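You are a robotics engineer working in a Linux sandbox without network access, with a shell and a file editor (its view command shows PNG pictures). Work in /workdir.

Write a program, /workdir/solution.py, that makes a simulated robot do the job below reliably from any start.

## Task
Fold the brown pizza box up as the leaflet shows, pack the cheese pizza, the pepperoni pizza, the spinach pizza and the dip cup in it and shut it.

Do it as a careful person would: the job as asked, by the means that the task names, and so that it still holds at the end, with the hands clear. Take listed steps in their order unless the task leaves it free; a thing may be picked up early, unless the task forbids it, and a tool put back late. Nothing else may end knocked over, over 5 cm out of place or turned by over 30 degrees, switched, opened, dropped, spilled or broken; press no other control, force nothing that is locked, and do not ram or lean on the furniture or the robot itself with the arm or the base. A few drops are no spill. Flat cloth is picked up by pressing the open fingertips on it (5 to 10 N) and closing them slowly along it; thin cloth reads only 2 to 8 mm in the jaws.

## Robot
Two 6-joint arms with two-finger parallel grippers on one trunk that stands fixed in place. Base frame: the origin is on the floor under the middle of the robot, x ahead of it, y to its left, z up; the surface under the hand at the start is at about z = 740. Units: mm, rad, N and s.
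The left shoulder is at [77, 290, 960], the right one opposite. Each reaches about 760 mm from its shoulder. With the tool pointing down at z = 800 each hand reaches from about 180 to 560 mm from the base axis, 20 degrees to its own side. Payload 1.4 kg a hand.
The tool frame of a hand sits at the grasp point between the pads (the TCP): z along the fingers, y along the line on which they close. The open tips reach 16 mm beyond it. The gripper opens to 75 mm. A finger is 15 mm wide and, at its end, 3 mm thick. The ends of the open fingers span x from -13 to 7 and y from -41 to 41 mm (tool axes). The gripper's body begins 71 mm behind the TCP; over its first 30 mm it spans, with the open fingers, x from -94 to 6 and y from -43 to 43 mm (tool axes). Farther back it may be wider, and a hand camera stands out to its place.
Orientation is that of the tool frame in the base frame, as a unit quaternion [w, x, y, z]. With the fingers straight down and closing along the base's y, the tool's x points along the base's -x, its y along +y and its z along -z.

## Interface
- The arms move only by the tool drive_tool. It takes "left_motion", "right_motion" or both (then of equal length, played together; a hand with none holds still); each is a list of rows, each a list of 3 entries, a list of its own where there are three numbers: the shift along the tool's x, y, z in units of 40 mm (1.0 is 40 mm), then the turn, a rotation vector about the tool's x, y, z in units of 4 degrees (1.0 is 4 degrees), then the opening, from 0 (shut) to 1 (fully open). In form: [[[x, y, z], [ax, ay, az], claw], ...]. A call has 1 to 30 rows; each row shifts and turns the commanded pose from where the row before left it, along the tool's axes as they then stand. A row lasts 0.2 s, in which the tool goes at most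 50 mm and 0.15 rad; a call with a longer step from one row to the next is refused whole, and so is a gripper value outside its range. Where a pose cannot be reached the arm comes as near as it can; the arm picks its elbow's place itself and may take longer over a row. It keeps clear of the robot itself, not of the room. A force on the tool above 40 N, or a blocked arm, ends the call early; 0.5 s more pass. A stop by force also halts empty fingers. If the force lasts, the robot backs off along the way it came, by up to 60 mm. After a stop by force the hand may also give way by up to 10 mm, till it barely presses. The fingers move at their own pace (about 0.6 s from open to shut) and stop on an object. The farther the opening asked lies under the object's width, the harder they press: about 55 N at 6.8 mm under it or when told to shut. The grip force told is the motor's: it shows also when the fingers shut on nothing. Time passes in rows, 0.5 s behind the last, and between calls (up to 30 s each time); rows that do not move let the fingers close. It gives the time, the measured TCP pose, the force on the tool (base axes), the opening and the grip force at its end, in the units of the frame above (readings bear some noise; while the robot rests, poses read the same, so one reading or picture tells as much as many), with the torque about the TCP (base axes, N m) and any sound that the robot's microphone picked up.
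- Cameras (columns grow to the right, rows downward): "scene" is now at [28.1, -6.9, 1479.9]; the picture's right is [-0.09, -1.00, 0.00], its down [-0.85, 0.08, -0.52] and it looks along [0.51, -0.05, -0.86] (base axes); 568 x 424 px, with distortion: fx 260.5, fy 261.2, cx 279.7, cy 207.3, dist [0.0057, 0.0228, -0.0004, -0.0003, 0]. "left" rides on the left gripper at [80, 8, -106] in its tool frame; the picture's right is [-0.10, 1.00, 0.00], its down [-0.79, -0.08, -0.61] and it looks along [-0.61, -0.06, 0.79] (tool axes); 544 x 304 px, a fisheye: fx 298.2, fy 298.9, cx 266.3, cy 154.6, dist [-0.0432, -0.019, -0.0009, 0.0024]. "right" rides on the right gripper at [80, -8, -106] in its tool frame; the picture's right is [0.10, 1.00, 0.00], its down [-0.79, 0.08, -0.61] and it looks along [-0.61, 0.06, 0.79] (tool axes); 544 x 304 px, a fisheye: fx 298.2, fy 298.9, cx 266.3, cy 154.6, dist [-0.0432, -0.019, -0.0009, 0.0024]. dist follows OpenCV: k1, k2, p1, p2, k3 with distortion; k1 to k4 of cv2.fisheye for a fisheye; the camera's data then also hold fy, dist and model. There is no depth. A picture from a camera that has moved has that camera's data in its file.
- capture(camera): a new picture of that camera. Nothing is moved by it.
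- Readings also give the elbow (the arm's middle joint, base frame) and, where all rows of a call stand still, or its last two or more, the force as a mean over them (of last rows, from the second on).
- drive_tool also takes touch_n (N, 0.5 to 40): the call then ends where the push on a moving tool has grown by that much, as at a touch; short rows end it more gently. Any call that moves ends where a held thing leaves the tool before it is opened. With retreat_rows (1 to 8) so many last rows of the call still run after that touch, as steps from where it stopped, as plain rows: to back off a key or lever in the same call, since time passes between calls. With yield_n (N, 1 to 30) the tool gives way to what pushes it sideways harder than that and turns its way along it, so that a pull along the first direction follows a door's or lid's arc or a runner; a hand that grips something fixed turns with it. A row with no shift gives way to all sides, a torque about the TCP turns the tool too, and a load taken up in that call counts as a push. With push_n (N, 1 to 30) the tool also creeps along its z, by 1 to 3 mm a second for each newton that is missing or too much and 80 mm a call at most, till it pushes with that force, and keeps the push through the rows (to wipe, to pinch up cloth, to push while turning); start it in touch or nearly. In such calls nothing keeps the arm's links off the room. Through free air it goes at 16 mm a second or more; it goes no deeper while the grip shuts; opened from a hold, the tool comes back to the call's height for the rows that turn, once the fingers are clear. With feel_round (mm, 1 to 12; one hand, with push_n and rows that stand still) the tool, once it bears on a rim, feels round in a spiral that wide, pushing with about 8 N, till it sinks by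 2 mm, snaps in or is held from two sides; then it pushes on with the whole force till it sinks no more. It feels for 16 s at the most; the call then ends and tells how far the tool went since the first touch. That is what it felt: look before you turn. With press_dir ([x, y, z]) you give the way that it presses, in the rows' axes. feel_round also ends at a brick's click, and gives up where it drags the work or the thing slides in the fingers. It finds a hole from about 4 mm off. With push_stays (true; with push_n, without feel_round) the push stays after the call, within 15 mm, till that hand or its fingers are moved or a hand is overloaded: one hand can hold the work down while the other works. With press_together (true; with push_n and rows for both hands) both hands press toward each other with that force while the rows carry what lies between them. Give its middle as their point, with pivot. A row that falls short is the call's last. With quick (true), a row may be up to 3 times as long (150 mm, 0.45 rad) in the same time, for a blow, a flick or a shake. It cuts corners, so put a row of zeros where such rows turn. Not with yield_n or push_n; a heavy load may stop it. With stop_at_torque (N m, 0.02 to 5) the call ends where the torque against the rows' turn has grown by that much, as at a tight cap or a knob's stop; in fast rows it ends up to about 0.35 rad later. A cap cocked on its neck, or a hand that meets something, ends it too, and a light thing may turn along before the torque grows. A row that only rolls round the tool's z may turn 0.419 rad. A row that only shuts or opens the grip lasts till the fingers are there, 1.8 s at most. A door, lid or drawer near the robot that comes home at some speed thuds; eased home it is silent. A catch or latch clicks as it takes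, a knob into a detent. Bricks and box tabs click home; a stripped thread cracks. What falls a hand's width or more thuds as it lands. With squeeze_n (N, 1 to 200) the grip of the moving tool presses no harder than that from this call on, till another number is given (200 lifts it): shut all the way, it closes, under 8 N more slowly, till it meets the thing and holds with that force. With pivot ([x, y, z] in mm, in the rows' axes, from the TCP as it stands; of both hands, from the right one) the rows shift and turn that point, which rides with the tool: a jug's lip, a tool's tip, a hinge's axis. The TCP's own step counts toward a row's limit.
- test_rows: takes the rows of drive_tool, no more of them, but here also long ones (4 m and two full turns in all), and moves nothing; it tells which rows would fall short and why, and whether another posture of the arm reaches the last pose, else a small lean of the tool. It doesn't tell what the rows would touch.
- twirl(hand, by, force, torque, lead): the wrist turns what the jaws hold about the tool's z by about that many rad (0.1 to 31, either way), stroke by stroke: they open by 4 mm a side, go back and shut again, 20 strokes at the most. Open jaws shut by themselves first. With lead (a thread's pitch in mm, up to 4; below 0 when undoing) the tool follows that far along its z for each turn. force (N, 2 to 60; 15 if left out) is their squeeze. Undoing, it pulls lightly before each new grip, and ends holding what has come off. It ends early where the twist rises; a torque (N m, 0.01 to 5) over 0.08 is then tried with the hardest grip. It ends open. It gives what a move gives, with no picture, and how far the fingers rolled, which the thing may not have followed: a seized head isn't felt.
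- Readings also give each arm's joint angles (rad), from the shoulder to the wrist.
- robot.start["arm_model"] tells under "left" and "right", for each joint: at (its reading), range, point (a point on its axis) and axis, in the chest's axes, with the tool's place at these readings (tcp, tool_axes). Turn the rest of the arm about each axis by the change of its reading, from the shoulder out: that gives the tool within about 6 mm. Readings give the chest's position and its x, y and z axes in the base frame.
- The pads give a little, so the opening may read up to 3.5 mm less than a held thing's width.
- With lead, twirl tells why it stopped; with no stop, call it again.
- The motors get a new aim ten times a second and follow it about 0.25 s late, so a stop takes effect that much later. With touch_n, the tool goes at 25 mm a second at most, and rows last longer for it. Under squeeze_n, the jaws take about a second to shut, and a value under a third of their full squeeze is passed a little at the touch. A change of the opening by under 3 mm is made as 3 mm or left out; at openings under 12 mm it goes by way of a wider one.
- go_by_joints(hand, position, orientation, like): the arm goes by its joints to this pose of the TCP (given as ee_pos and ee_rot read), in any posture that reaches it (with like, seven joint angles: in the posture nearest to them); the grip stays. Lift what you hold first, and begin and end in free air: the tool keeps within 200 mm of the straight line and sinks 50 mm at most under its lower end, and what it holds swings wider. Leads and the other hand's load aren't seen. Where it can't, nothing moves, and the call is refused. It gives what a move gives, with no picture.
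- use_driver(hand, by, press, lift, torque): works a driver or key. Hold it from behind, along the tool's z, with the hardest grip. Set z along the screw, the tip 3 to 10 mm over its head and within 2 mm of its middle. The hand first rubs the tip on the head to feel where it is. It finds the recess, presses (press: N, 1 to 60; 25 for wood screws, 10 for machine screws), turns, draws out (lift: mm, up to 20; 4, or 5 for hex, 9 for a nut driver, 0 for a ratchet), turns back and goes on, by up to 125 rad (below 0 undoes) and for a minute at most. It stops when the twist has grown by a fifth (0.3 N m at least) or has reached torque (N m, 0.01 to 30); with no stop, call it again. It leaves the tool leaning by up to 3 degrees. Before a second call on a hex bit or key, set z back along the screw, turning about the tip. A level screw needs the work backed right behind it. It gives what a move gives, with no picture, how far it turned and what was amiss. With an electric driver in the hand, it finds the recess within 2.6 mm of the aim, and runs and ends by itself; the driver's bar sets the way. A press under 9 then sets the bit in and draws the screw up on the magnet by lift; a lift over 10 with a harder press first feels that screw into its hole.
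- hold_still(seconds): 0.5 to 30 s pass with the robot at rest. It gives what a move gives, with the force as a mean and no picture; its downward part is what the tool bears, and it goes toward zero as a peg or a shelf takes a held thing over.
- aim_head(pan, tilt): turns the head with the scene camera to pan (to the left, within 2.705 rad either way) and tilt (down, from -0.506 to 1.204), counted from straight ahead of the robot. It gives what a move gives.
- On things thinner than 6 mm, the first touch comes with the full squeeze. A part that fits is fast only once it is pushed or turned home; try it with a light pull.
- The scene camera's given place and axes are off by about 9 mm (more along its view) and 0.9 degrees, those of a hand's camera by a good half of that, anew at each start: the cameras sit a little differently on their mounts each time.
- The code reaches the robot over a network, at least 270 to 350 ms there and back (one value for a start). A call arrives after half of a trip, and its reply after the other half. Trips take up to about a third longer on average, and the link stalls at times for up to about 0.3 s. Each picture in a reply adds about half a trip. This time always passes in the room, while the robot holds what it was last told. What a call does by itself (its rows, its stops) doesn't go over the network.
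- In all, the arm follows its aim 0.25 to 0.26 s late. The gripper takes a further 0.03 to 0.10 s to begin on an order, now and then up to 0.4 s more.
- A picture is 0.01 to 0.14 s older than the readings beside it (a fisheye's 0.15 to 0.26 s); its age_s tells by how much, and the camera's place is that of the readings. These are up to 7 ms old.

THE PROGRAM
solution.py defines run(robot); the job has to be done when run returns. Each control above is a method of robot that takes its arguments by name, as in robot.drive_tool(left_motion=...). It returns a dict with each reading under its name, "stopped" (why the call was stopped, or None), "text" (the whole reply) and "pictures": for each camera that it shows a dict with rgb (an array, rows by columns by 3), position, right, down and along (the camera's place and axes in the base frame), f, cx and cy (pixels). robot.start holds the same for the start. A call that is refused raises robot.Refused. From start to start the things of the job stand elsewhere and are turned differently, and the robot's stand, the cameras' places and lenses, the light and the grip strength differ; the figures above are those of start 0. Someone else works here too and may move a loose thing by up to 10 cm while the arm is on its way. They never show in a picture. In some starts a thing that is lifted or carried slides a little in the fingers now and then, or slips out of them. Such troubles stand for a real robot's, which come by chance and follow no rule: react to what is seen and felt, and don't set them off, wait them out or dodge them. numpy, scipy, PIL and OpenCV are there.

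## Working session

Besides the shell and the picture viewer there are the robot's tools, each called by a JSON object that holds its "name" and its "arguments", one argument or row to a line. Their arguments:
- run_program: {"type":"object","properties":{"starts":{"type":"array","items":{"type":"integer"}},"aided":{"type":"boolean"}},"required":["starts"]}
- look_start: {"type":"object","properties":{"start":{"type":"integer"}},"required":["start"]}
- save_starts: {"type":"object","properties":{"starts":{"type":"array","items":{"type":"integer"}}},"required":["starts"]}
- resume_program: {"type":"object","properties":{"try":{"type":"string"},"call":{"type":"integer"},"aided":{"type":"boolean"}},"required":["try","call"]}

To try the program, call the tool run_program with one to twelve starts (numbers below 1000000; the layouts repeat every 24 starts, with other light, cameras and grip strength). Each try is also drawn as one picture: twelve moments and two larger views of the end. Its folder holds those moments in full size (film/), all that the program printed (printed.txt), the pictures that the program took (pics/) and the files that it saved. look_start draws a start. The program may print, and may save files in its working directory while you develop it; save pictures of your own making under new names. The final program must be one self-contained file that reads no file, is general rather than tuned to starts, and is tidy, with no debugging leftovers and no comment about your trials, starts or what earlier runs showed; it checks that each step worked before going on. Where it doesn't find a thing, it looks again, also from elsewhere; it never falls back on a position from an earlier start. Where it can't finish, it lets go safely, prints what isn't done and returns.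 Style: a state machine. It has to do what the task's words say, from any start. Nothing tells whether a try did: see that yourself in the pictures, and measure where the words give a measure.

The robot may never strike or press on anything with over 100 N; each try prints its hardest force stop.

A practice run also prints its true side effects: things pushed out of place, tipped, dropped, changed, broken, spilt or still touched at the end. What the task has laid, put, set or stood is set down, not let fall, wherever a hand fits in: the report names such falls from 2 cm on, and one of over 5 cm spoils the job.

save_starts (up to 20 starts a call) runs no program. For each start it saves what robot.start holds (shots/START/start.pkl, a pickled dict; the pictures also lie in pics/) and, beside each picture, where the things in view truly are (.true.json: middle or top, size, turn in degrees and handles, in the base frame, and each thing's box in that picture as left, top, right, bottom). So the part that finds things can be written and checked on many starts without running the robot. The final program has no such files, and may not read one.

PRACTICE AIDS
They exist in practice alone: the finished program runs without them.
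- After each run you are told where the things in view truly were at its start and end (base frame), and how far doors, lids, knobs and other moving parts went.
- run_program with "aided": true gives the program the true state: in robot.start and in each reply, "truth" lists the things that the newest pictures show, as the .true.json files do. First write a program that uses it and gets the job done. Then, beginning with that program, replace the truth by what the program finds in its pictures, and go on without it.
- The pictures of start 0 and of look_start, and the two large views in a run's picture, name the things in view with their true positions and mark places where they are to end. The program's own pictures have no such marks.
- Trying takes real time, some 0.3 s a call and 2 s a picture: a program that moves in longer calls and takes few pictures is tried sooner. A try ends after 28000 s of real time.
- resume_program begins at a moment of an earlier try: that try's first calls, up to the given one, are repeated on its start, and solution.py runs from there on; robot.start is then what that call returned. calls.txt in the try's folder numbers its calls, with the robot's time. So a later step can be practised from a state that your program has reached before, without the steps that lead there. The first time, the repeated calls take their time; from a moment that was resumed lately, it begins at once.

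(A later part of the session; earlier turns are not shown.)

```bash
cd /workdir; cat src/f_hands.py | head -250
```

```text
# ---------------------------------------------------------------- what the hands do

def leanings(tilts, ways=8, rolls=8):
    """Tool axes that lean from plumb by each of these tilts, all ways round and in all rolls, and the tilt of each."""
    circle = lambda n: rot(Z, np.arange(n) * 360 / n)[:, :, 0]
    pairs = [(rot(axis, tilt) @ plumb(way), tilt) for tilt in tilts for axis in circle(ways if tilt else 1) for way in circle(rolls)]
    return tuple(np.array(part) for part in zip(*pairs))


class Crease:
    """The crease of a panel, across from a point of its free edge."""
    SPRING = .026    # N mm for each degree that it is bent from its rest and each mm of its length

    def __init__(self, box, name, spot):
        _, at, out, _ = PANELS[name]
        flat = box.folded({name: 0})
        self.name, self.width = name, (spot - at) @ out
        self.foot = flat.place(name, spot - out * self.width)
        self.out, self.up = flat.ways(name)
        self.length = np.ptp(PANELS[name][3] @ np.cross(out, Z)[:2])
        self.rest = box.angles[name]

    def along(self, angle):
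        return self.out * np.cos(np.radians(angle)) + self.up * np.sin(np.radians(angle))

    def normal(self, angle):
        return self.along(angle + 90)

    def at(self, angle, radius, behind=0.):
        return self.foot + self.along(angle) * radius - self.normal(angle) * behind

    def moment(self, angle):
        """What it takes to bend it so far: it springs, and beyond a limit it also takes a set."""
        return self.SPRING * self.length * np.clip(angle - self.rest, 0, .4 * angle + 7)

    def scoop(self, sign, lean, end, hangs, pry):
        """Strokes by which the outer finger of the open hand takes a panel up and bends it over. A panel that lies on the table is
        first pried up by a push of so many newtons on its edge, so that the finger can get under it."""
        def aim(angle, under, push, shift=0 * Z, bears=1):
            grip = np.interp(angle, (55, 100), (1, .45))
            tip = V(4, 37.5 * grip * sign, 16)
            point = self.at(angle, self.width) - np.interp(angle, (35, 90), (under, 12)) * Z
            point = point if angle < 90 else self.at(angle, self.width - np.interp(angle, (90, 120), (12, 16)), 1.5)
            level = np.interp(angle, (35, 60, 120, 145, 170), (push, *bend * V(1, 1, .74, .32)))
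            level *= np.clip((angle - self.rest + 10) / 50, 0, 1) if self.rest > 30 else 1
            force = Z * np.interp(angle, (0, 10, 45, 100, 130, 170), (3, 8, 7, 0, -.9 * bend, -1.6 * bend)) - self.out * level
            force = force * bears if point[2] > TABLE + .5 or hangs else V(*force[:2] * bears, -7)
            return Aim(point + shift, rot(self.out, lean) @ plumb(self.out, sign * Y, tip), grip, tip, force, springy=angle > 65)

        strokes, start, bend = [], self.rest * (self.rest > 15), 1.8 * self.length / self.width
        if not start and not hangs:
            up = [aim(angle, 1.5, pry) for angle in range(5, 36, 5)] + [aim(30, 1.5, 12), aim(25, 1.5, 4), aim(22, 1.5, 0, 15 * self.out, 0)]
            strokes = [[aim(0, 1.5, 0, 8 * self.out, 0)], [aim(0, 1.5, 6), aim(0, 1.5, .9 * pry)], up]
            start = 9
        under = 8 if hangs else min(1.5 + self.width * np.sin(np.radians(start)), 12)
        marks = [start] + [mark for mark in (40, 76, 96, 114, 132, 150) if start + 15 < mark < end - 8] + [end]
        arcs = [[aim(angle, under, 10) for angle in np.linspace(a, b, int((b - a) / 6) + 2)[1:]] for a, b in zip(marks, marks[1:])]
        arcs[0][:1] = aim(start, under, 12).steps_to(arcs[0][0], 8)
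        if end > 130:
            arcs.append([arcs[-1][-1].but(force=2.6 * bend * self.normal(end + 8), springy=False)])
        back = np.linspace(end, .6 * end - 18, 6)
        return [*strokes, [aim(start, under, 0, (12 + start / 20) * self.out, 0)], [aim(start, under, 12)], *arcs,
                [aim(angle, 12, 0, bears=max(1 - k / 3, 0)) for k, angle in enumerate(back)] + [aim(back[-1], 12, 0, 5 * self.out + 25 * Z, 0)]]

    def roll(self, sign, lean, first, end, rest, righting):
        """Strokes by which a hand takes an upright ear loosely between its fingers, from above, and rolls it round its crease.
        To spare the wrist's range, the hand stands aslant to the ear till that has reached the first angle.
        The roll pushes a loose side out, so the hand at last pinches the ear and draws the side in by so many degrees."""
        down = np.cross(self.out, self.up) * -np.sign(np.cross(self.out, self.up)[2])

        def aim(angle, grip=.2, pushes=1):
            slant = np.clip(first - angle, 0, 48)
            R = lean @ frame(down, sign * self.along(angle + slant))
            play = max(6 - slant / 25 - 10 * abs(R[:, 2] @ self.normal(angle)) / (R[:, 2] @ down), 0)
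            return Aim(self.at(angle, 38, -play * pushes) + 9.5 * down, R, grip + .25 * np.tan(np.radians(slant)), V(2, 0, 6), squeeze=10)

        way = [aim(angle) for angle in np.linspace(self.rest, end, 20)[1:]]
        way[-1] = way[-1].but(force=self.normal(end) * self.moment(end) / 38, exact=True)
        held = aim(rest, 0, 0)
        drawn = held.shifted(np.radians(righting) * (30 * self.along(90) + 46 * down))
        righted = [held] * 6 + held.steps_to(drawn.but(force=3 * down), 6) + [drawn.but(force=3 * down)] * 10
        return [[aim(self.rest, .5, 0)], [aim(self.rest, .2, 0)], way,
                [aim(angle, .2, 0) for angle in np.linspace(end, rest, 8)] + (righted if righting else [])
                + [drawn.but(grip=.35)] * 2 + [held.shifted(-35 * down, grip=.35)]]


class Front(Crease):
    """The front wall, the wall top and the inner wall, which roll up together. The curl is the sum of the upper two creases."""
    SPRING, INNER = .04, 44.2

    def __init__(self, box, x):
        super().__init__(box, 'front wall', V(x, -144.5, 0))
        self.curl = box.angles['wall top'] + box.angles['inner wall']

    def touch(self, wall, curl, radius, behind=0.):
        """A point of the inner wall, and the force there that holds all three creases so."""
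        top = 3.5 * self.along(wall + np.clip(curl - 10, curl / 2, 96))
        knee = self.at(wall, self.width) + top
        point = knee + top + radius * self.along(wall + curl) - behind * self.normal(wall + curl)
        levers = np.cross(np.cross(self.out, self.up), [point - self.foot, point - knee])
        moments = self.moment(wall), np.interp(curl - self.curl, (0, 24, 100), (0, 170, 250))
        return point, levers.T @ np.linalg.solve(levers @ levers.T + 30 * np.eye(2), moments)

    def scoop(self, sign, lean):
        """Strokes by which the outer finger of the open hand pries the edge up, gets under it and bends all three creases."""
        def aim(wall, curl, under, push, shift=0 * Z, bears=1):
            grip = np.interp(wall + curl, (70, 130), (1, .45))
            tip = V(4, 37.5 * grip * sign, 16)
            point, force = self.touch(wall, curl, self.INNER) if wall + curl < 90 else self.touch(wall, curl, self.INNER - 12, 1.5)
            force = force - np.interp(wall, (20, 50), (push, 0)) * unit(point - self.foot) + np.interp(wall, (30, 55), (5, 0)) * Z
            point = point - np.interp(wall + curl, (40, 89, 90), (under, max(under, 12 * (under > 2)), 0)) * Z
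            force = force * bears if point[2] > TABLE + .5 else V(*force[:2] * bears, -7)
            return Aim(point + shift, rot(self.out, lean) @ plumb(self.out, sign * Y, tip), grip, tip, force)

        strokes, wall, curl = [], self.rest, self.curl
        if wall + curl / 2 < 14:
            beside, grasp = aim(0, 0, 1.5, 0, 8 * self.out, 0), [aim(0, 0, 1.5, 11)]
            pry = lambda *pairs: [aim(0, 0, 1.5, 7)] + [aim(a, .9 * a, 1.5, push) for a, push in pairs]
            strokes = [[beside], grasp, pry((2, 5), (4, 5), (7, 5), (4, 4), (2, 2)) + [aim(1, 1, 1.5, 0, 3 * self.out, 0), beside], grasp,
                       pry(*((a, 5) for a in (2, 4, 7, 10, 14, 18, 22, 26, 30)), (22, 3), (15, 1)) + [aim(12, 8, 1.5, 0, 6 * self.out, 0)]]
            wall, curl = 8, 2
        way = [(a, np.interp(a, (wall, 45, 90), (curl, max(curl, 36), 66))) for a in np.arange(90, wall + 2, -5)[::-1]] + [(90, c) for c in range(72, 103, 6)]
        arc = [aim(a, c, 12, 2) for a, c in way]
        back = [aim(a, c, 12, 0, bears=max(1 - k / 4, 0)) for k, (a, c) in enumerate(np.linspace(way[-1], (45, 42), 7))]
        return [*strokes, [aim(wall, curl, 12, 0, 9 * self.out, 0)], [aim(wall, curl, 12, 3)], arc[:5], arc[5:-6], arc[-6:], back + [back[-1].shifted(8 * self.out + 25 * Z)]]

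    def tuck(self, sign, lean):
        """Strokes by which one finger curls the inner wall over and down, while the other comes to bear on the front wall's top.
        The jaws shut aslant, which lifts the inner wall, so that its tabs slide over the floor and do not jam."""
        corner = self.at(90, self.width + .5, 1.5)

        def aim(wall, curl, behind=1.5):
            point, force = self.touch(wall, curl, 33, behind)
            R = rot(np.cross(Z, self.out), -np.interp(curl, (105, 145), (0, 17))) @ rot(self.out, lean) @ plumb(np.cross(self.out, Z) * sign)
            grip = (58 if curl <= 100 else (point - corner) @ R[:, 1] * sign + np.interp(curl, (118, 145), (19, 0))) / 75
            tip = V(4, (37.5 * grip + np.interp(wall + curl, (150, 180), (3, 0))) * sign, 16)
            force = force if curl < 100 else -np.interp(curl, (120, 145), (1, 4)) * self.out - np.interp(curl, (125, 145), (8, 13)) * Z
            return Aim(point, R, grip, tip, force)

        way = np.linspace((self.rest, self.curl), (90, np.clip(self.curl + 34, 78, 98)), 9)
        last = aim(90, 155).by_tip(TIPS).but(force=-4 * self.out - 6 * Z, squeeze=45)
        shut = last.shifted(7 * sign * -last.R[:, 1], grip=0., force=-5 * self.out - 12 * Z)
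        seated = shut.shifted(4 * self.out + Z, R=rot(np.cross(self.out, Z), 10) @ shut.R, force=-3 * self.out - 18 * Z)
        away = seated.but(grip=.5, force=0 * Z)
        return [[aim(*way[0], 14).but(force=0 * Z)], [aim(*pair) for pair in way], [aim(90, c) for c in range(int(way[-1][1]) + 6, 121, 6)],
                [aim(90, c) for c in range(125, 156, 5)], [last, last.towards(shut, .5)] + [shut] * 8, [seated] * 4,
                [seated.but(squeeze=13)] * 6, [seated.but(squeeze=8)] * 6, [away] * 3 + [away.shifted(-38 * away.R[:, 2])]]


class Lid(Crease):
    """The back wall and the lid, which rise together, and the flap at their end. The slope is the sum of the first two creases."""
    LENGTH, FLAP = 183.3, 39.3

    def __init__(self, box):
        super().__init__(box, 'back wall', V(0, 144.4, 0))
        self.slope, self.flap = self.rest + box.angles['lid'], box.angles['flap']
        self.hinge = np.cross(self.out, Z)

    def touch(self, wall, slope, radius, behind=0.):
        return self.at(wall, self.width) + radius * self.along(slope) - behind * self.normal(slope)

    def push(self, sign, lean, wall, slope, radius, tilt, grip=0., off=0.):
        """The aim of a hand whose upper finger stands on the lid's outside."""
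        R = rot(self.out, lean) @ rot(self.hinge, -tilt) @ plumb(self.out, sign * Y)
        return Aim(self.touch(wall, slope, radius, 2 + off), R, grip, V(2, -sign * (37.5 * grip + 2), 16))

    def lift(self, sign, lean):
        """Strokes by which a hand lifts the lid by its flap, so that it stays off the table, then gets under it,
        slides down past its crease and brings the back wall upright."""
        def pinch(slope, grip=0., off=0.):
            along = self.along(slope + self.flap)
            R = rot(self.normal(slope + self.flap), lean) @ frame(-along, sign * self.hinge)
            return Aim(self.touch(.4 * slope, slope, self.LENGTH) + (self.FLAP - 17 + off) * along, R, grip, squeeze=14)

        def aim(wall, slope, radius, bears=1):
            tilt = np.interp(slope, (30, 58), (38, 62))
            under = (self.LENGTH - radius) * np.tan(np.radians(max(102 - tilt - slope, 0)))
            pushed = self.push(self.roll_of(pinch(0)), 0, wall, slope, radius, tilt, off=min(under, 25))
            return pushed.but(force=bears * self.normal(slope) * self.moment(wall) / (radius + self.width))

        def way(*marks):
            return [aim(*mark) for a, b in zip(marks, marks[1:]) for mark in np.linspace(a, b, 6)[1:]]

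        start, under, raised, near = max(self.slope, 0), (5, 11, 163), (30, 58, 163), (50, 61, -2)
        first, back = aim(*under, 0), [aim(wall, wall + 11, -4, 0) for wall in (80, 65, 50)]
        strokes = [[pinch(start, .6, 30), pinch(start, .6)], [pinch(start)] * 4, [pinch(slope) for slope in np.linspace(start, 58, 12)[1:]],
                   [pinch(slope) for slope in (46, 34, 22)] + [pinch(20, .5)] * 2 + [pinch(20, .5, 35)]] if self.slope < 14 else []
        return [*strokes, [first.shifted(60 * self.out + 130 * Z), first.shifted(60 * self.out), first], way(under, raised),
                way(raised, (37, 62, 90), near), way(near, (70, 81, -6), (93, 104, -6)), back + [back[-1].shifted(150 * self.out + 50 * Z)]]

    def roll_of(self, aim):
        return np.sign(aim.R[:, 1] @ self.out)

    def lower(self, sign, lean, slope, wall=90):
        """The aim of an open hand whose lower finger keeps the back wall upright, so that the wings pass the ears,
        while its upper finger pushes the lid over."""
        tilt = np.interp(slope, (55, 80, 113, 122, 140, 156, 172), (62, 72, 72, 65, 49, 36, 24))
        upper = np.interp(slope, (60, 110, 130, 180), (0, 1.3, 3.2, 4.2))
        lower = np.interp(wall, (60, 90), (0, 4)) * np.interp(slope, (113, 150), (1, 0))
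        pushed = self.push(sign, lean, wall, slope, 55, tilt, np.interp(slope, (125, 155), (.92, .78)))
        return pushed.but(force=upper * self.normal(slope) - lower * self.out)

    def felt_by(self, hand):
        """How far the box has slid toward its back, and the lid's slope, from the fingertips of the hand that lowers it."""
        tip = hand.aim.tip
        slid = (hand.now(tip * [1, 0, 1] - np.sign(tip) * Y * hand.width / 2).point - self.foot) @ self.out - CARD / 2
        lever = hand.now(tip).point - self.at(90, self.width) - slid * self.out
        return slid, np.degrees(np.arctan2(lever @ Z, lever @ self.out) % (2 * np.pi) + 1 / norm(lever))

    def guide(self, before, height, push=0., tilt=-1.):
        """The aim of open fingers whose sides make a steep ramp for the flap's edge, so far before the lid's crease and so high."""
        point = self.foot - before * self.out + (height - CARD / 2) * Z
        return Aim(point, frame(rot(self.hinge, tilt) @ -Z, self.out), .9, V(6, 0, 15), push * self.out)


class Hands(Rig):
    """Looks, presses and folds."""
    AXES, TILTS = leanings((0, 15, 30, 42, 54))

    def stances(self, hand, points, costs, obstacles, avoid=None, limit=50., grip=0.):
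        """The cost and the aim of the best way for the fingertips to stand on one of the points, clear of the obstacles
        and of the other arm's balls to avoid. Open fingers both stand."""
        level = abs(self.AXES[:, 2, 1]) * grip < .01
        R, tilts = self.AXES[level], self.TILTS[level]
        q = hand.joints(points[:, None], R, TIPS).reshape(-1, 6)
        cost = (costs[:, None] + (tilts / 30) ** 2 + 1.5 * (tilts > 40)).ravel() + np.maximum(22 - slack(q), 0) / 8
        order = np.argsort(cost)[:(slack(q) > 6).sum()]
        best = limit, None
        for part in np.array_split(order, len(order) // 200 + 1):
            if not len(part) or cost[part[0]] > best[0]:
                break
            gaps = self.clearance(hand, q[part], grip, obstacles) + 2
            if avoid is not None:
                gaps = np.minimum(gaps, gap(hand.balls(q[part], grip, GUARD), avoid) - 14)
            total = cost[part] + np.where(gaps > 2, np.maximum(20 - gaps, 0) / 8, np.inf)
            point, axes = divmod(part[total.argmin()], len(R))
            best = min(best, (total.min(), Aim(points[point], R[axes], grip)), key=lambda pair: pair[0])
        return best

    def land(self, hand, aim, depth=15.):
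        """Comes down on the surface that lies about at the aim. Tells whether it is there."""
        self.move(hand, aim.shifted(5 * Z), speed=10)
        free = hand.force[2]
        for down in np.arange(1, depth, 1.7):
            self.move(hand, aim.shifted(-down * Z), speed=3)
            if hand.force[2] > np.clip(free + 3, 4.5, 6):
                self.felt(hand, aim.point[2] - .5)
                return True
```

```bash
cd /workdir; cat src/f_hands.py | tail -n +251; cat dev/hook.py
```

```text
        return False

    def press(self, hand, aim, force):
        """Presses the shut fingertips on the card."""
        self.travel(hand, aim.shifted(16 * Z))
        if not self.land(hand, aim):
            raise Trouble('nothing is felt under the fingertips')
        self.move(hand, hand.aim.but(point=V(*hand.aim.point[:2], hand.now().point[2]), force=-Z * force), still=2)
        self.bear_down(hand, force)

    def bear_down(self, hand, force):
        """Goes a little deeper till the hand presses down with about that force."""
        for _ in range(3):
            short = force - (hand.force[2] - hand.load()[2]) / 2
            if short > 2.5:
                self.move(hand, hand.aim.shifted(-Z * min(short / 2, 4)), speed=1.5, still=2)

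    def expect_box(self):
        """Makes sure that nobody has moved the box since it was last looked at."""
        if self.whereabouts(self.view(), [self.box], 130, 300):
            raise Trouble('the box is not where it was')

    def whereabouts(self, view, guesses, span, margin=60):
        """The box's rough place if a view shows it, by that margin, away from where it is thought to be, else None."""
        plan = Plan(view)
        score, box = plan.search([guess.moved(*guess.centre[:2], guess.yaw + turn) for guess in guesses for turn in range(-48, 49, 3)], span)
        if self.box: say('whereabouts', (box.centre - self.box.centre)[:2], box.yaw - self.box.yaw, score - plan.search(guesses, 4)[0])
        return box if not self.box or score > plan.search(guesses, 4)[0] + margin else None

    def let_up(self, *hands):
        """Ends a press without dragging the card."""
        self.follow({hand: [hand.aim.shifted(4 * Z, force=0 * Z), hand.aim.shifted(30 * Z, force=0 * Z)] for hand in hands}, speed=9)

    def bearing(self, stance, aims):
        """The aims of a working hand and of the other, which presses the card down and bears against it.
        The level part of each force is turned toward that other hand, so that the box does not swing round."""
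        pairs = []
        for aim in aims:
            level, toward = aim.force * [1, 1, 0], unit((stance.point - aim.point) * [1, 1, 0])
            if not stance.grip and level @ toward > .8 * norm(level) > 0:
                level = toward * (level @ level) / (level @ toward)
            pairs.append((aim.but(force=level + aim.force[2] * Z), stance.but(force=stance.force[2] * Z - .6 * level)))
        return zip(*pairs)

    def work(self, hand, aims, **options):
        holder = self.other(hand)
        self.follow(dict(zip((hand, holder), self.bearing(holder.aim, aims))), **options)

    def viewpoints(self, hand, targets, distances):
        """Aims from which the hand's camera sees one of the targets just ahead of the open fingers, and their joints."""
        R = self.AXES[self.TILTS < 45][:, None, None]
        offset = hand.mount[0] - TIPS + V(-.44, 0, .9) * V(*distances)[:, None]
        points = np.array(targets)[:, None] - apply(R, offset)
        R = np.broadcast_to(R, (*points.shape, 3)).reshape(-1, 3, 3)
        points = points.reshape(-1, 3)
        q, other = hand.joints(points, R, TIPS), self.other(hand)
        good = np.flatnonzero((slack(q) > 8) & (points[:, 2] > TABLE + 75))
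        good = good[(self.clearance(hand, q[good], 1, self.obstacles()) > 25)
                    & (gap(hand.balls(q[good], 1, GUARD), other.balls(other.sent, other.aim.grip, GUARD)) > 25)]
        return [Aim(points[i], R[i], 1.) for i in good], q[good]

    def look_from(self, hand, aim):
        self.travel(hand, aim)
        self.move(hand, aim, still=2)
        return self.view(hand)

    def vantage(self, names, earlier):
        """The hand and the aim, away from those of the earlier views, from which the edges best show how these creases stand.
        An edge shows well by its flutes or against the table."""
        box, options = self.box, []
        moving = box.carried(names[:1])
        motions = np.array([box.folded({name: box.angles[name] + 1}).rim[0] - box.rim[0] for name in names])
        target = box.rim[0][box.CUT & moving].mean(0)
        for hand in self.hands:
            for aim in self.viewpoints(hand, [target], (200, 250))[0]:
                view = hand.lens_at(aim)
                index, point, across, backed = view.outline(box, box.CUT)
                ground = view.on_level(point, TABLE)
                clear = ~backed & (ground[:, 0] > self.table_edge + 10) & (self.before_leaflet(ground) > 0)
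                weight = np.where(clear | ((box.rim[2][index] * unit(view.p - point)).sum(1) > .4), 1, .3)
                shifts = ((view.project(point + motions[:, index]) - view.project(point)) * across).sum(-1) * weight * moving[index]
                told = np.linalg.slogdet(shifts @ shifts.T + np.eye(len(names)))[1] / len(names) + np.log((clear & ~moving[index]).sum() + 10)
                told -= sum(6 * max(.7 - norm(unit(view.p - target) - unit(other.p - target)), 0) for other in earlier)
                options.append((told - abs(hand.command(aim) - hand.q).max() / 5, hand, aim))
        for _, hand, aim in sorted(options, key=lambda option: -option[0])[:20]:
            if self.route(hand, aim)[2] > 5:
                return hand, aim
        raise Trouble('no hand can get a view of the box')

    def calibrate(self, hand, looks=6):
        """Looks at the flat blank from the postures that show much of it and tell most about the arm's errors."""
        first, views = 12 * self.hands.index(hand), []
        aims, q = self.viewpoints(hand, [self.box.at(x, y) for x in (-50, 50) for y in (-110, 0, 120, 250)], (230, 290))
        shown = np.array([hand.lens_at(aim).shows(self.box.rim[0][self.box.CUT][::6], 20).mean() for aim in aims])
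        seen = np.array([hand.dependence(joints) for joints in q]) / np.repeat([1.2, .3], 3)[:, None]
        known, told = np.linalg.inv(self.doubt[first:first + 12, first:first + 12]), seen.transpose(0, 2, 1) @ seen
        for _ in range(looks):
            choice = (np.linalg.slogdet(known + told)[1] - .25 * abs(q - hand.q).max(1) - 6 * np.maximum(.55 - shown, 0)).argmax()
            known, shown[choice] = known + told[choice], 0
            views.append(self.look_from(hand, aims[choice]))
        shifts = [shift for view in views if (shift := hand.camera_shift(view)) is not None]
        hand.shift = np.median(shifts, 0) if shifts else hand.shift
        for view in views:
            hand.place_camera(view)
            looks -= self.fit(view, least=.75)
        if looks > 2:
            raise Trouble(f'the {hand.name} camera does not find the blank')

    def drag(self, goal, spots):
        """Slides the box to the goal with both hands pressed on it, each on one of its flat spots. They creep on the card,
        so they go farther than it does."""
        box, stance, avoid = self.box, {}, None
        way = [box.moved(*(box.centre + (goal.centre - box.centre) * share * 1.3)[:2], box.yaw + (goal.yaw - box.yaw) * share * 1.5)
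               for share in np.linspace(0, 1, 7)]
        for hand, flat in zip(self.hands[::-box.lid_side], spots):
            ends = np.array([[end.at(x, y, CARD) for x, y in flat] for end in (box, way[-1])])
            reach = norm((ends - hand.arm.base)[..., :2])
            nearest = ends[..., 0].min(0)
            costs = np.maximum(reach - 430, 0).sum(0) / 40 + np.maximum(375 - nearest, 0) / 6 + 99 * (nearest < self.table_edge + 20)
            _, aim = self.stances(hand, ends[0], costs, self.obstacles(), avoid)
            if aim is None:
                raise Trouble('no place to press on the box')
            spot = (aim.point - box.centre) @ box.axes
            stance[hand] = spot, aim
            avoid = hand.sweep([aim.but(point=step.at(*spot)) for step in way])
        for hand, (_, aim) in stance.items():
            self.press(hand, aim, 10)
        plans = {}
        for hand, (spot, _) in stance.items():
            points = [hand.aim.point + step.at(*spot) - box.at(*spot) for step in way]
            pulls = 4.3 * unit(np.gradient(points, axis=0))
            plans[hand] = [hand.aim.but(point=point, force=pull - 10 * Z) for point, pull in zip(points, pulls)]
        self.box = goal
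        self.unsettle(10, 2.5)
        self.follow(plans, speed=8, still=2)
        for _ in range(2):
            lags = {hand: (aims[-1].point - hand.now().point) * [1, 1, 0] for hand, aims in plans.items()}
            self.follow({hand: [hand.aim.shifted(lag + 4 * unit(lag))] for hand, lag in lags.items()}, speed=6, still=2)
        self.follow({hand: [hand.aim.but(point=hand.now().point, force=-10 * Z)] for hand in plans}, speed=8)
        self.let_up(*self.hands)

    def brace(self, worker, aims, spots, boxes, limit, grip):
        """The cost and the aim of the best press for the other hand while the worker goes through its aims.
        Shut fingertips have to stand in the line of the push, and the arms had better not cross."""
        points = np.array([self.box.at(x, y, CARD) for x, y in spots])
        start = max(aims, key=lambda aim: norm(aim.force[:2]))
        off_line = np.degrees(np.arccos(np.clip(unit((points - start.point)[:, :2]) @ unit(start.force[:2]), -1, 1))) * (not grip)
        costs = (off_line / 16) ** 2 + norm(points - start.point) / 150 + self.variety(len(points))
        costs += np.maximum((points - start.point)[:, 1] * worker.arm.side - 40, 0) / 30
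        costs[(points[:, 0] < self.table_edge + 15 + 35 * grip) | (off_line > 33)] = np.inf
        for thing, foot in self.feet.items():
            costs[norm(points - foot) < thing.width / 2 + 12 + 37 * grip] = np.inf
        hands, (centres, radii) = (worker, self.other(worker)), worker.sweep(aims)
        for margin in (0, 8, 16, 30):
            cost, stance = self.stances(hands[1], points, costs, self.obstacles(*boxes), (centres, radii + margin), limit, grip)
            if not stance or min(gap(*(hand.balls(hand.command(aim), aim.grip, GUARD) for hand, aim in zip(hands, pair)))
                                 for pair in zip(*self.bearing(stance.but(force=-25 * Z), aims))) > 13:
                return cost, stance
        return limit, None

    def strain(self, hand, aims):
        """How awkward these aims are for a hand; endless where it cannot go through them."""
        q = np.array([hand.joints(aim.point, aim.R, aim.tip) for aim in aims])
        loaded = min(slack(hand.command(aim)) for aim in aims)
        if slack(q).min() < 2 or loaded < -2:
            return np.inf
        grips, loose = np.array([aim.grip for aim in aims]), self.obstacles(None)
        standing = self.box.folded(dict.fromkeys(self.outcomes[-1], 0)).balls
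        over = gap(hand.balls(q, grips, HULL[HULL[:, 3] < -45]), standing).min()
        room = min(self.clearance(hand, q, grips, loose).min(), gap(hand.ends(q, grips), loose).min() - 3, over - 3)
        return np.inf if room < -1 else max(20 - slack(q).min(), 0) / 8 + max(3 - loaded, 0) / 2 + max(6 - room, 0) / 4 + max(22 - over, 0) / 10

    def variety(self, size=None):
        """A little chance in the costs, so that a step that has failed is tried in another way."""
        return self.chance.random(size) * min(self.failures, 3)

    def team(self, options, spots, boxes, grip=0.):
        """Of the options (cost, hand, parts of its aims), the best together with a press of the other hand on one of the spots."""
        best = 20., None
        options = [(cost + self.strain(hand, sum(parts, [])[::2]) + self.variety(), hand, parts) for cost, hand, parts in options]
        for cost, hand, parts in sorted(options, key=lambda option: option[0])[:16]:
            if cost + 1 < best[0]:
                aims = sum((part[::-3] for part in parts), [parts[0][0], parts[0][0].shifted(25 * Z)])
                more, stance = self.brace(hand, aims, spots, boxes, best[0] - cost, grip)
                if stance:
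                    best = cost + more, (hand, parts, stance)
        if best[1] is None:
            raise NoRoom('the two hands find no room')
        hand, parts, stance = best[1]
        say('team', round(best[0], 1), hand.name, (parts[0][0].point - self.box.centre) @ self.box.axes, parts[0][0].R[:, 2].round(2).tolist(), 'holder', (stance.point - self.box.centre) @ self.box.axes, stance.R[:, 2].round(2).tolist())
        return best[1]

    def bend(self, hand, strokes, stance, press, dwell, more):
        """One hand presses the card down; the other makes its strokes on a panel, with so many newtons more than planned where
        the card springs, and dwells before the last, which lets it go."""
        holder, first, offset, slips = self.other(hand), strokes[0][0].but(force=0 * Z), 0 * Z, 0
        self.park(hand)
        self.unsettle(3, 1)
        self.press(holder, stance, press)
        self.expect_box()
        self.travel(hand, first.shifted(22 * Z))
        if strokes[0][0].force[2] < 0 and self.land(hand, first):
            offset = (hand.now(first.tip).point[2] - TABLE) * Z
        for stroke in strokes[:-1]:
            aims = [aim.shifted(offset, force=aim.force + more * aim.springy * unit(aim.force * [1, 1, 0])) for aim in stroke]
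            self.work(hand, aims, speed=5, squeeze_n=stroke[-1].squeeze)
            peek(hand, 'stroke')
            ahead = (hand.now(hand.aim.tip).point - hand.aim.point) @ unit(hand.aim.force * [1, 1, 0])
            more += .15 * (np.clip(ahead, 0, 12) - ahead) * hand.aim.springy
            slips = (slips + 1) * (ahead > 20)
            if slips > 1 or ahead > 45:
                self.work(hand, [hand.aim.but(force=0 * Z)], speed=10)
                raise Trouble('the finger has slipped off the card')
        for _ in range(2 * hand.aim.exact):
            self.work(hand, [hand.aim.shifted(.8 * np.clip(aims[-1].point - hand.now(hand.aim.tip).point, -8, 8))], speed=3, still=2)
        peek(hand, 'over', 0)
        self.wait(dwell)
        self.work(hand, strokes[-1], speed=10, squeeze_n=strokes[-1][-1].squeeze)
        self.assume()
        self.park(hand)
        self.let_up(holder)


# ---- development only
import pickle, base64, sys, traceback
np.set_printoptions(precision=1, suppress=True, linewidth=200)
TRUE = {}
def true_name(n, side):
    n = n[16:].replace('lid wing', 'wing').replace('lid flap', 'flap')
    for a, b in (('left ', 'near '), ('right ', 'far '))  if side > 0 else (('left ', 'far '), ('right ', 'near ')):
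        if n.startswith(a): return b + n[len(a):]
    return n
class Spy:
    def __init__(s, robot, n): s.r = robot; s.start = robot.start; s.n = n; s.Refused = robot.Refused; s.last = robot.start; s.take(robot.start); s.log = open('detail.txt', 'a')
    def take(s, r):
        for t in r.get('truth', []): TRUE[t['name']] = dict(t, call=s.n)
    def __getattr__(s, name):
        def call(**kw):
            r = getattr(s.r, name)(**kw); s.n += 1; s.take(r); s.last = r; s.clock = r.get('clock', getattr(s, '_c', 0)); s._c = s.clock
            for l in r.get('text', '').split('\n'):
                if 'leant' in l or l.startswith('heard'): print(f'#{s.n}', l)
            return r
        if name.startswith('_'): raise AttributeError(name)
        return call
def true_angles(job, fresh=True):
    return {true_name(n, job.rig.box.lid_side): t['now'] for n, t in TRUE.items() if 'now' in t and (not fresh or t['call'] == job.rig.robot.n)}
def true_pose(job):
    t = TRUE['brown pizza box']; return V(*t['centre'][:2], t['yaw'] if job.rig.box.lid_side > 0 else t['yaw'] % 360 - 180)
JOB = None
def log(*a): print(f'#{JOB.rig.robot.n}', *a, file=JOB.rig.robot.log, flush=True)
def say(*a):
    log(*a)
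    if a[0] not in QUIET: print(*a)
QUIET = ('stroke', 'over', 'press', 'beside', 'tuck', 'down', 'rub', 'free', 'seen', 'goes on after', 'whereabouts', 'place', 'team', 'disc', 'disc green', 'slope', 'width', 'transfer', 'moved px', 'drift', 'upright', '')
def tell(hand, tag=''):
    b = JOB.rig.box; now = hand.now(hand.aim.tip)
    say(tag, hand.name[0], 'tip', (now.point - b.centre) @ b.axes, 'off', (now.point - hand.aim.point) @ b.axes, 'load', hand.load() @ b.axes, 'F', hand.force, 'w', hand.width)
def show(tag=''):
    if not TRUE: return
    new = {k: round(v) for k, v in true_angles(JOB).items() if abs(v - SHOWN.get(k, 0)) > 1.5}; SHOWN.update(new)
    say(tag, 'TRUE', true_pose(JOB), TRUE['brown pizza box']['tilt'], new)
SHOWN = {}
def peek(hand, tag, level=1):
    if TRUE and PEEK > level: JOB.rig.view(hand); show(tag)
def truly(thing): return V(*TRUE[thing.name]['centre']) - Z * thing.height / 2 if thing.name in TRUE else ''
def vdump(v): return dict(p=v.p, R=v.R, rgb=v.rgb, f=v.f, c=v.c, dist=v.dist, fisheye=v.fisheye, share=v.share)
def measured(job, free, views):
    rig = job.rig; since = rig.robot.n - 9; got = dict(rig.box.angles); guesses = [rig.box]
    if not TRUE: say('got', *(round(got[n]) for n in free))
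    truth = lambda: {true_name(n, rig.box.lid_side): t['now'] for n, t in TRUE.items() if 'now' in t and t['call'] >= since}
    T = truth()
    if TRUE: say('got', *(f'{round(got[n])}/{round(T.get(n, -99))}' for n in free)); show('')
    pickle.dump(dict(views=[vdump(v) for v in views], free=free, creases=job.fold.creases, outcomes=rig.outcomes, true=T, stale=true_angles(job, False), got=got, edge=rig.table_edge, leaflet=rig.leaflet,
                     box=(*rig.box.centre[:2], rig.box.yaw, rig.box.lid_side, got), seen=(*guesses[0].centre[:2], guesses[0].yaw, guesses[0].lid_side, guesses[0].angles)), open(f'insp{rig.robot.n:04d}.pkl', 'wb'))
    if CHEAT: rig.box = rig.box.folded({n: a for n, a in T.items() if n in free})
_view = Rig.view
def view_hook(self, hand=None):
    v = _view(self, hand)
    if JOB.rig.box is not None:
        pickle.dump(dict(p=v.p, R=v.R, depends=v.depends, noise=v.noise, doubt=self.doubt, box=dict(centre=self.box.centre, yaw=self.box.yaw, lid_side=self.box.lid_side, angles=self.box.angles), true=true_angles(JOB, False) if TRUE else None, fresh=true_angles(JOB) if TRUE else None,
                         pose=true_pose(JOB) if TRUE else None, rgb=v.rgb, f=v.f, c=v.c, dist=v.dist, fisheye=v.fisheye), open(f'view{self.robot.n:04d}.pkl', 'wb'))
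    return v
Rig.view = view_hook
_fit = Rig.fit
def fit_hook(self, view, *a, **k):
    ok = _fit(self, view, *a, **k); b = self.box
    log('fit', 'hand' if view.fisheye else 'scene', f'{view.share:.2f}', V(*b.centre[:2], b.yaw), 'err', V(*b.centre[:2], b.yaw) - true_pose(JOB) if 'brown pizza box' in TRUE else '')
    return ok
Rig.fit = fit_hook
_follow = Rig.follow
def follow_hook(self, plans, *a, **k):
    try: _follow(self, plans, *a, **k)
    finally:
        who = sys._getframe(1); who = who.f_back if who.f_code.co_name in ('move', 'work') else who
        for hand in plans:
            b = self.box; now = hand.now(hand.aim.tip)
            print(f'#{self.robot.n}', who.f_code.co_name, hand.name[0], 'aim', (hand.aim.point - b.centre) @ b.axes, 'off', (now.point - hand.aim.point) @ b.axes, 'f', hand.aim.force @ b.axes, 'load', hand.load() @ b.axes, 'F', hand.force @ b.axes, 'w', hand.width, self.robot.last.get('heard', ''), *[l for l in self.robot.last['text'].split('\n') if 'leant' in l], file=self.robot.log, flush=True)
Rig.follow = follow_hook
def thing_named(n): return next(t for t in THINGS if t.name == n)
class Pk(pickle.Pickler):
    def reducer_override(s, o):
        if isinstance(o, View): return object.__new__, (View,), dict(f=o.f, c=o.c, dist=o.dist, fisheye=o.fisheye, rgb=o.rgb[..., :0].copy(), hidden=o.hidden.astype(np.uint8))
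        return (thing_named, (o.name,)) if isinstance(o, Thing) else NotImplemented
    def persistent_id(s, o): return ('cls', 'thing_named') if o is thing_named else 'robot' if isinstance(o, Spy) else ('cls', o.__name__) if isinstance(o, type) and globals().get(o.__name__) is o and o.__name__ != 'Rotation' else None
def run(robot):
    global JOB
    import io
    if RESUMES and robot.start['clock'] > 1:
        RESUME = RESUMES[min(RESUMES, key=lambda t: abs(t - robot.start['clock']))]; FIRST = RESUME[2]
        class Un(pickle.Unpickler):
            def persistent_load(s, k): return spy if k == 'robot' else globals()[k[1]]
        spy = Spy(robot, RESUME[0]); JOB, state, old = Un(io.BytesIO(__import__('zlib').decompress(base64.b64decode(RESUME[1])))).load(); TRUE.update({k: v for k, v in old.items() if k not in TRUE}); state = FIRST or state; JOB.__dict__.setdefault('pulls', []); [JOB.rig.__dict__.setdefault(*kv) for kv in dict(failures=0, chance=np.random.default_rng(0)).items()]
    else:
        spy = Spy(robot, 0); JOB = Job(spy); state = 'survey'
    count = 0
    while state and state != LAST and (count := count + 1) <= MOST:
        try: state = JOB.step(state)
        except Exception: traceback.print_exc(limit=-3, file=sys.stdout); return
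        if state not in ('inspect', 'choose'): Pk(open(f'ck{spy.n:04d}.pkl', 'wb')).dump((JOB, state, TRUE)); log(f'== {state if state != "make_fold" else JOB.fold.plan[5:]} t={spy.clock:.0f}'); print(f'[{spy.n} {state if state != "make_fold" else JOB.fold.plan[5:]}]', end=' ')
```

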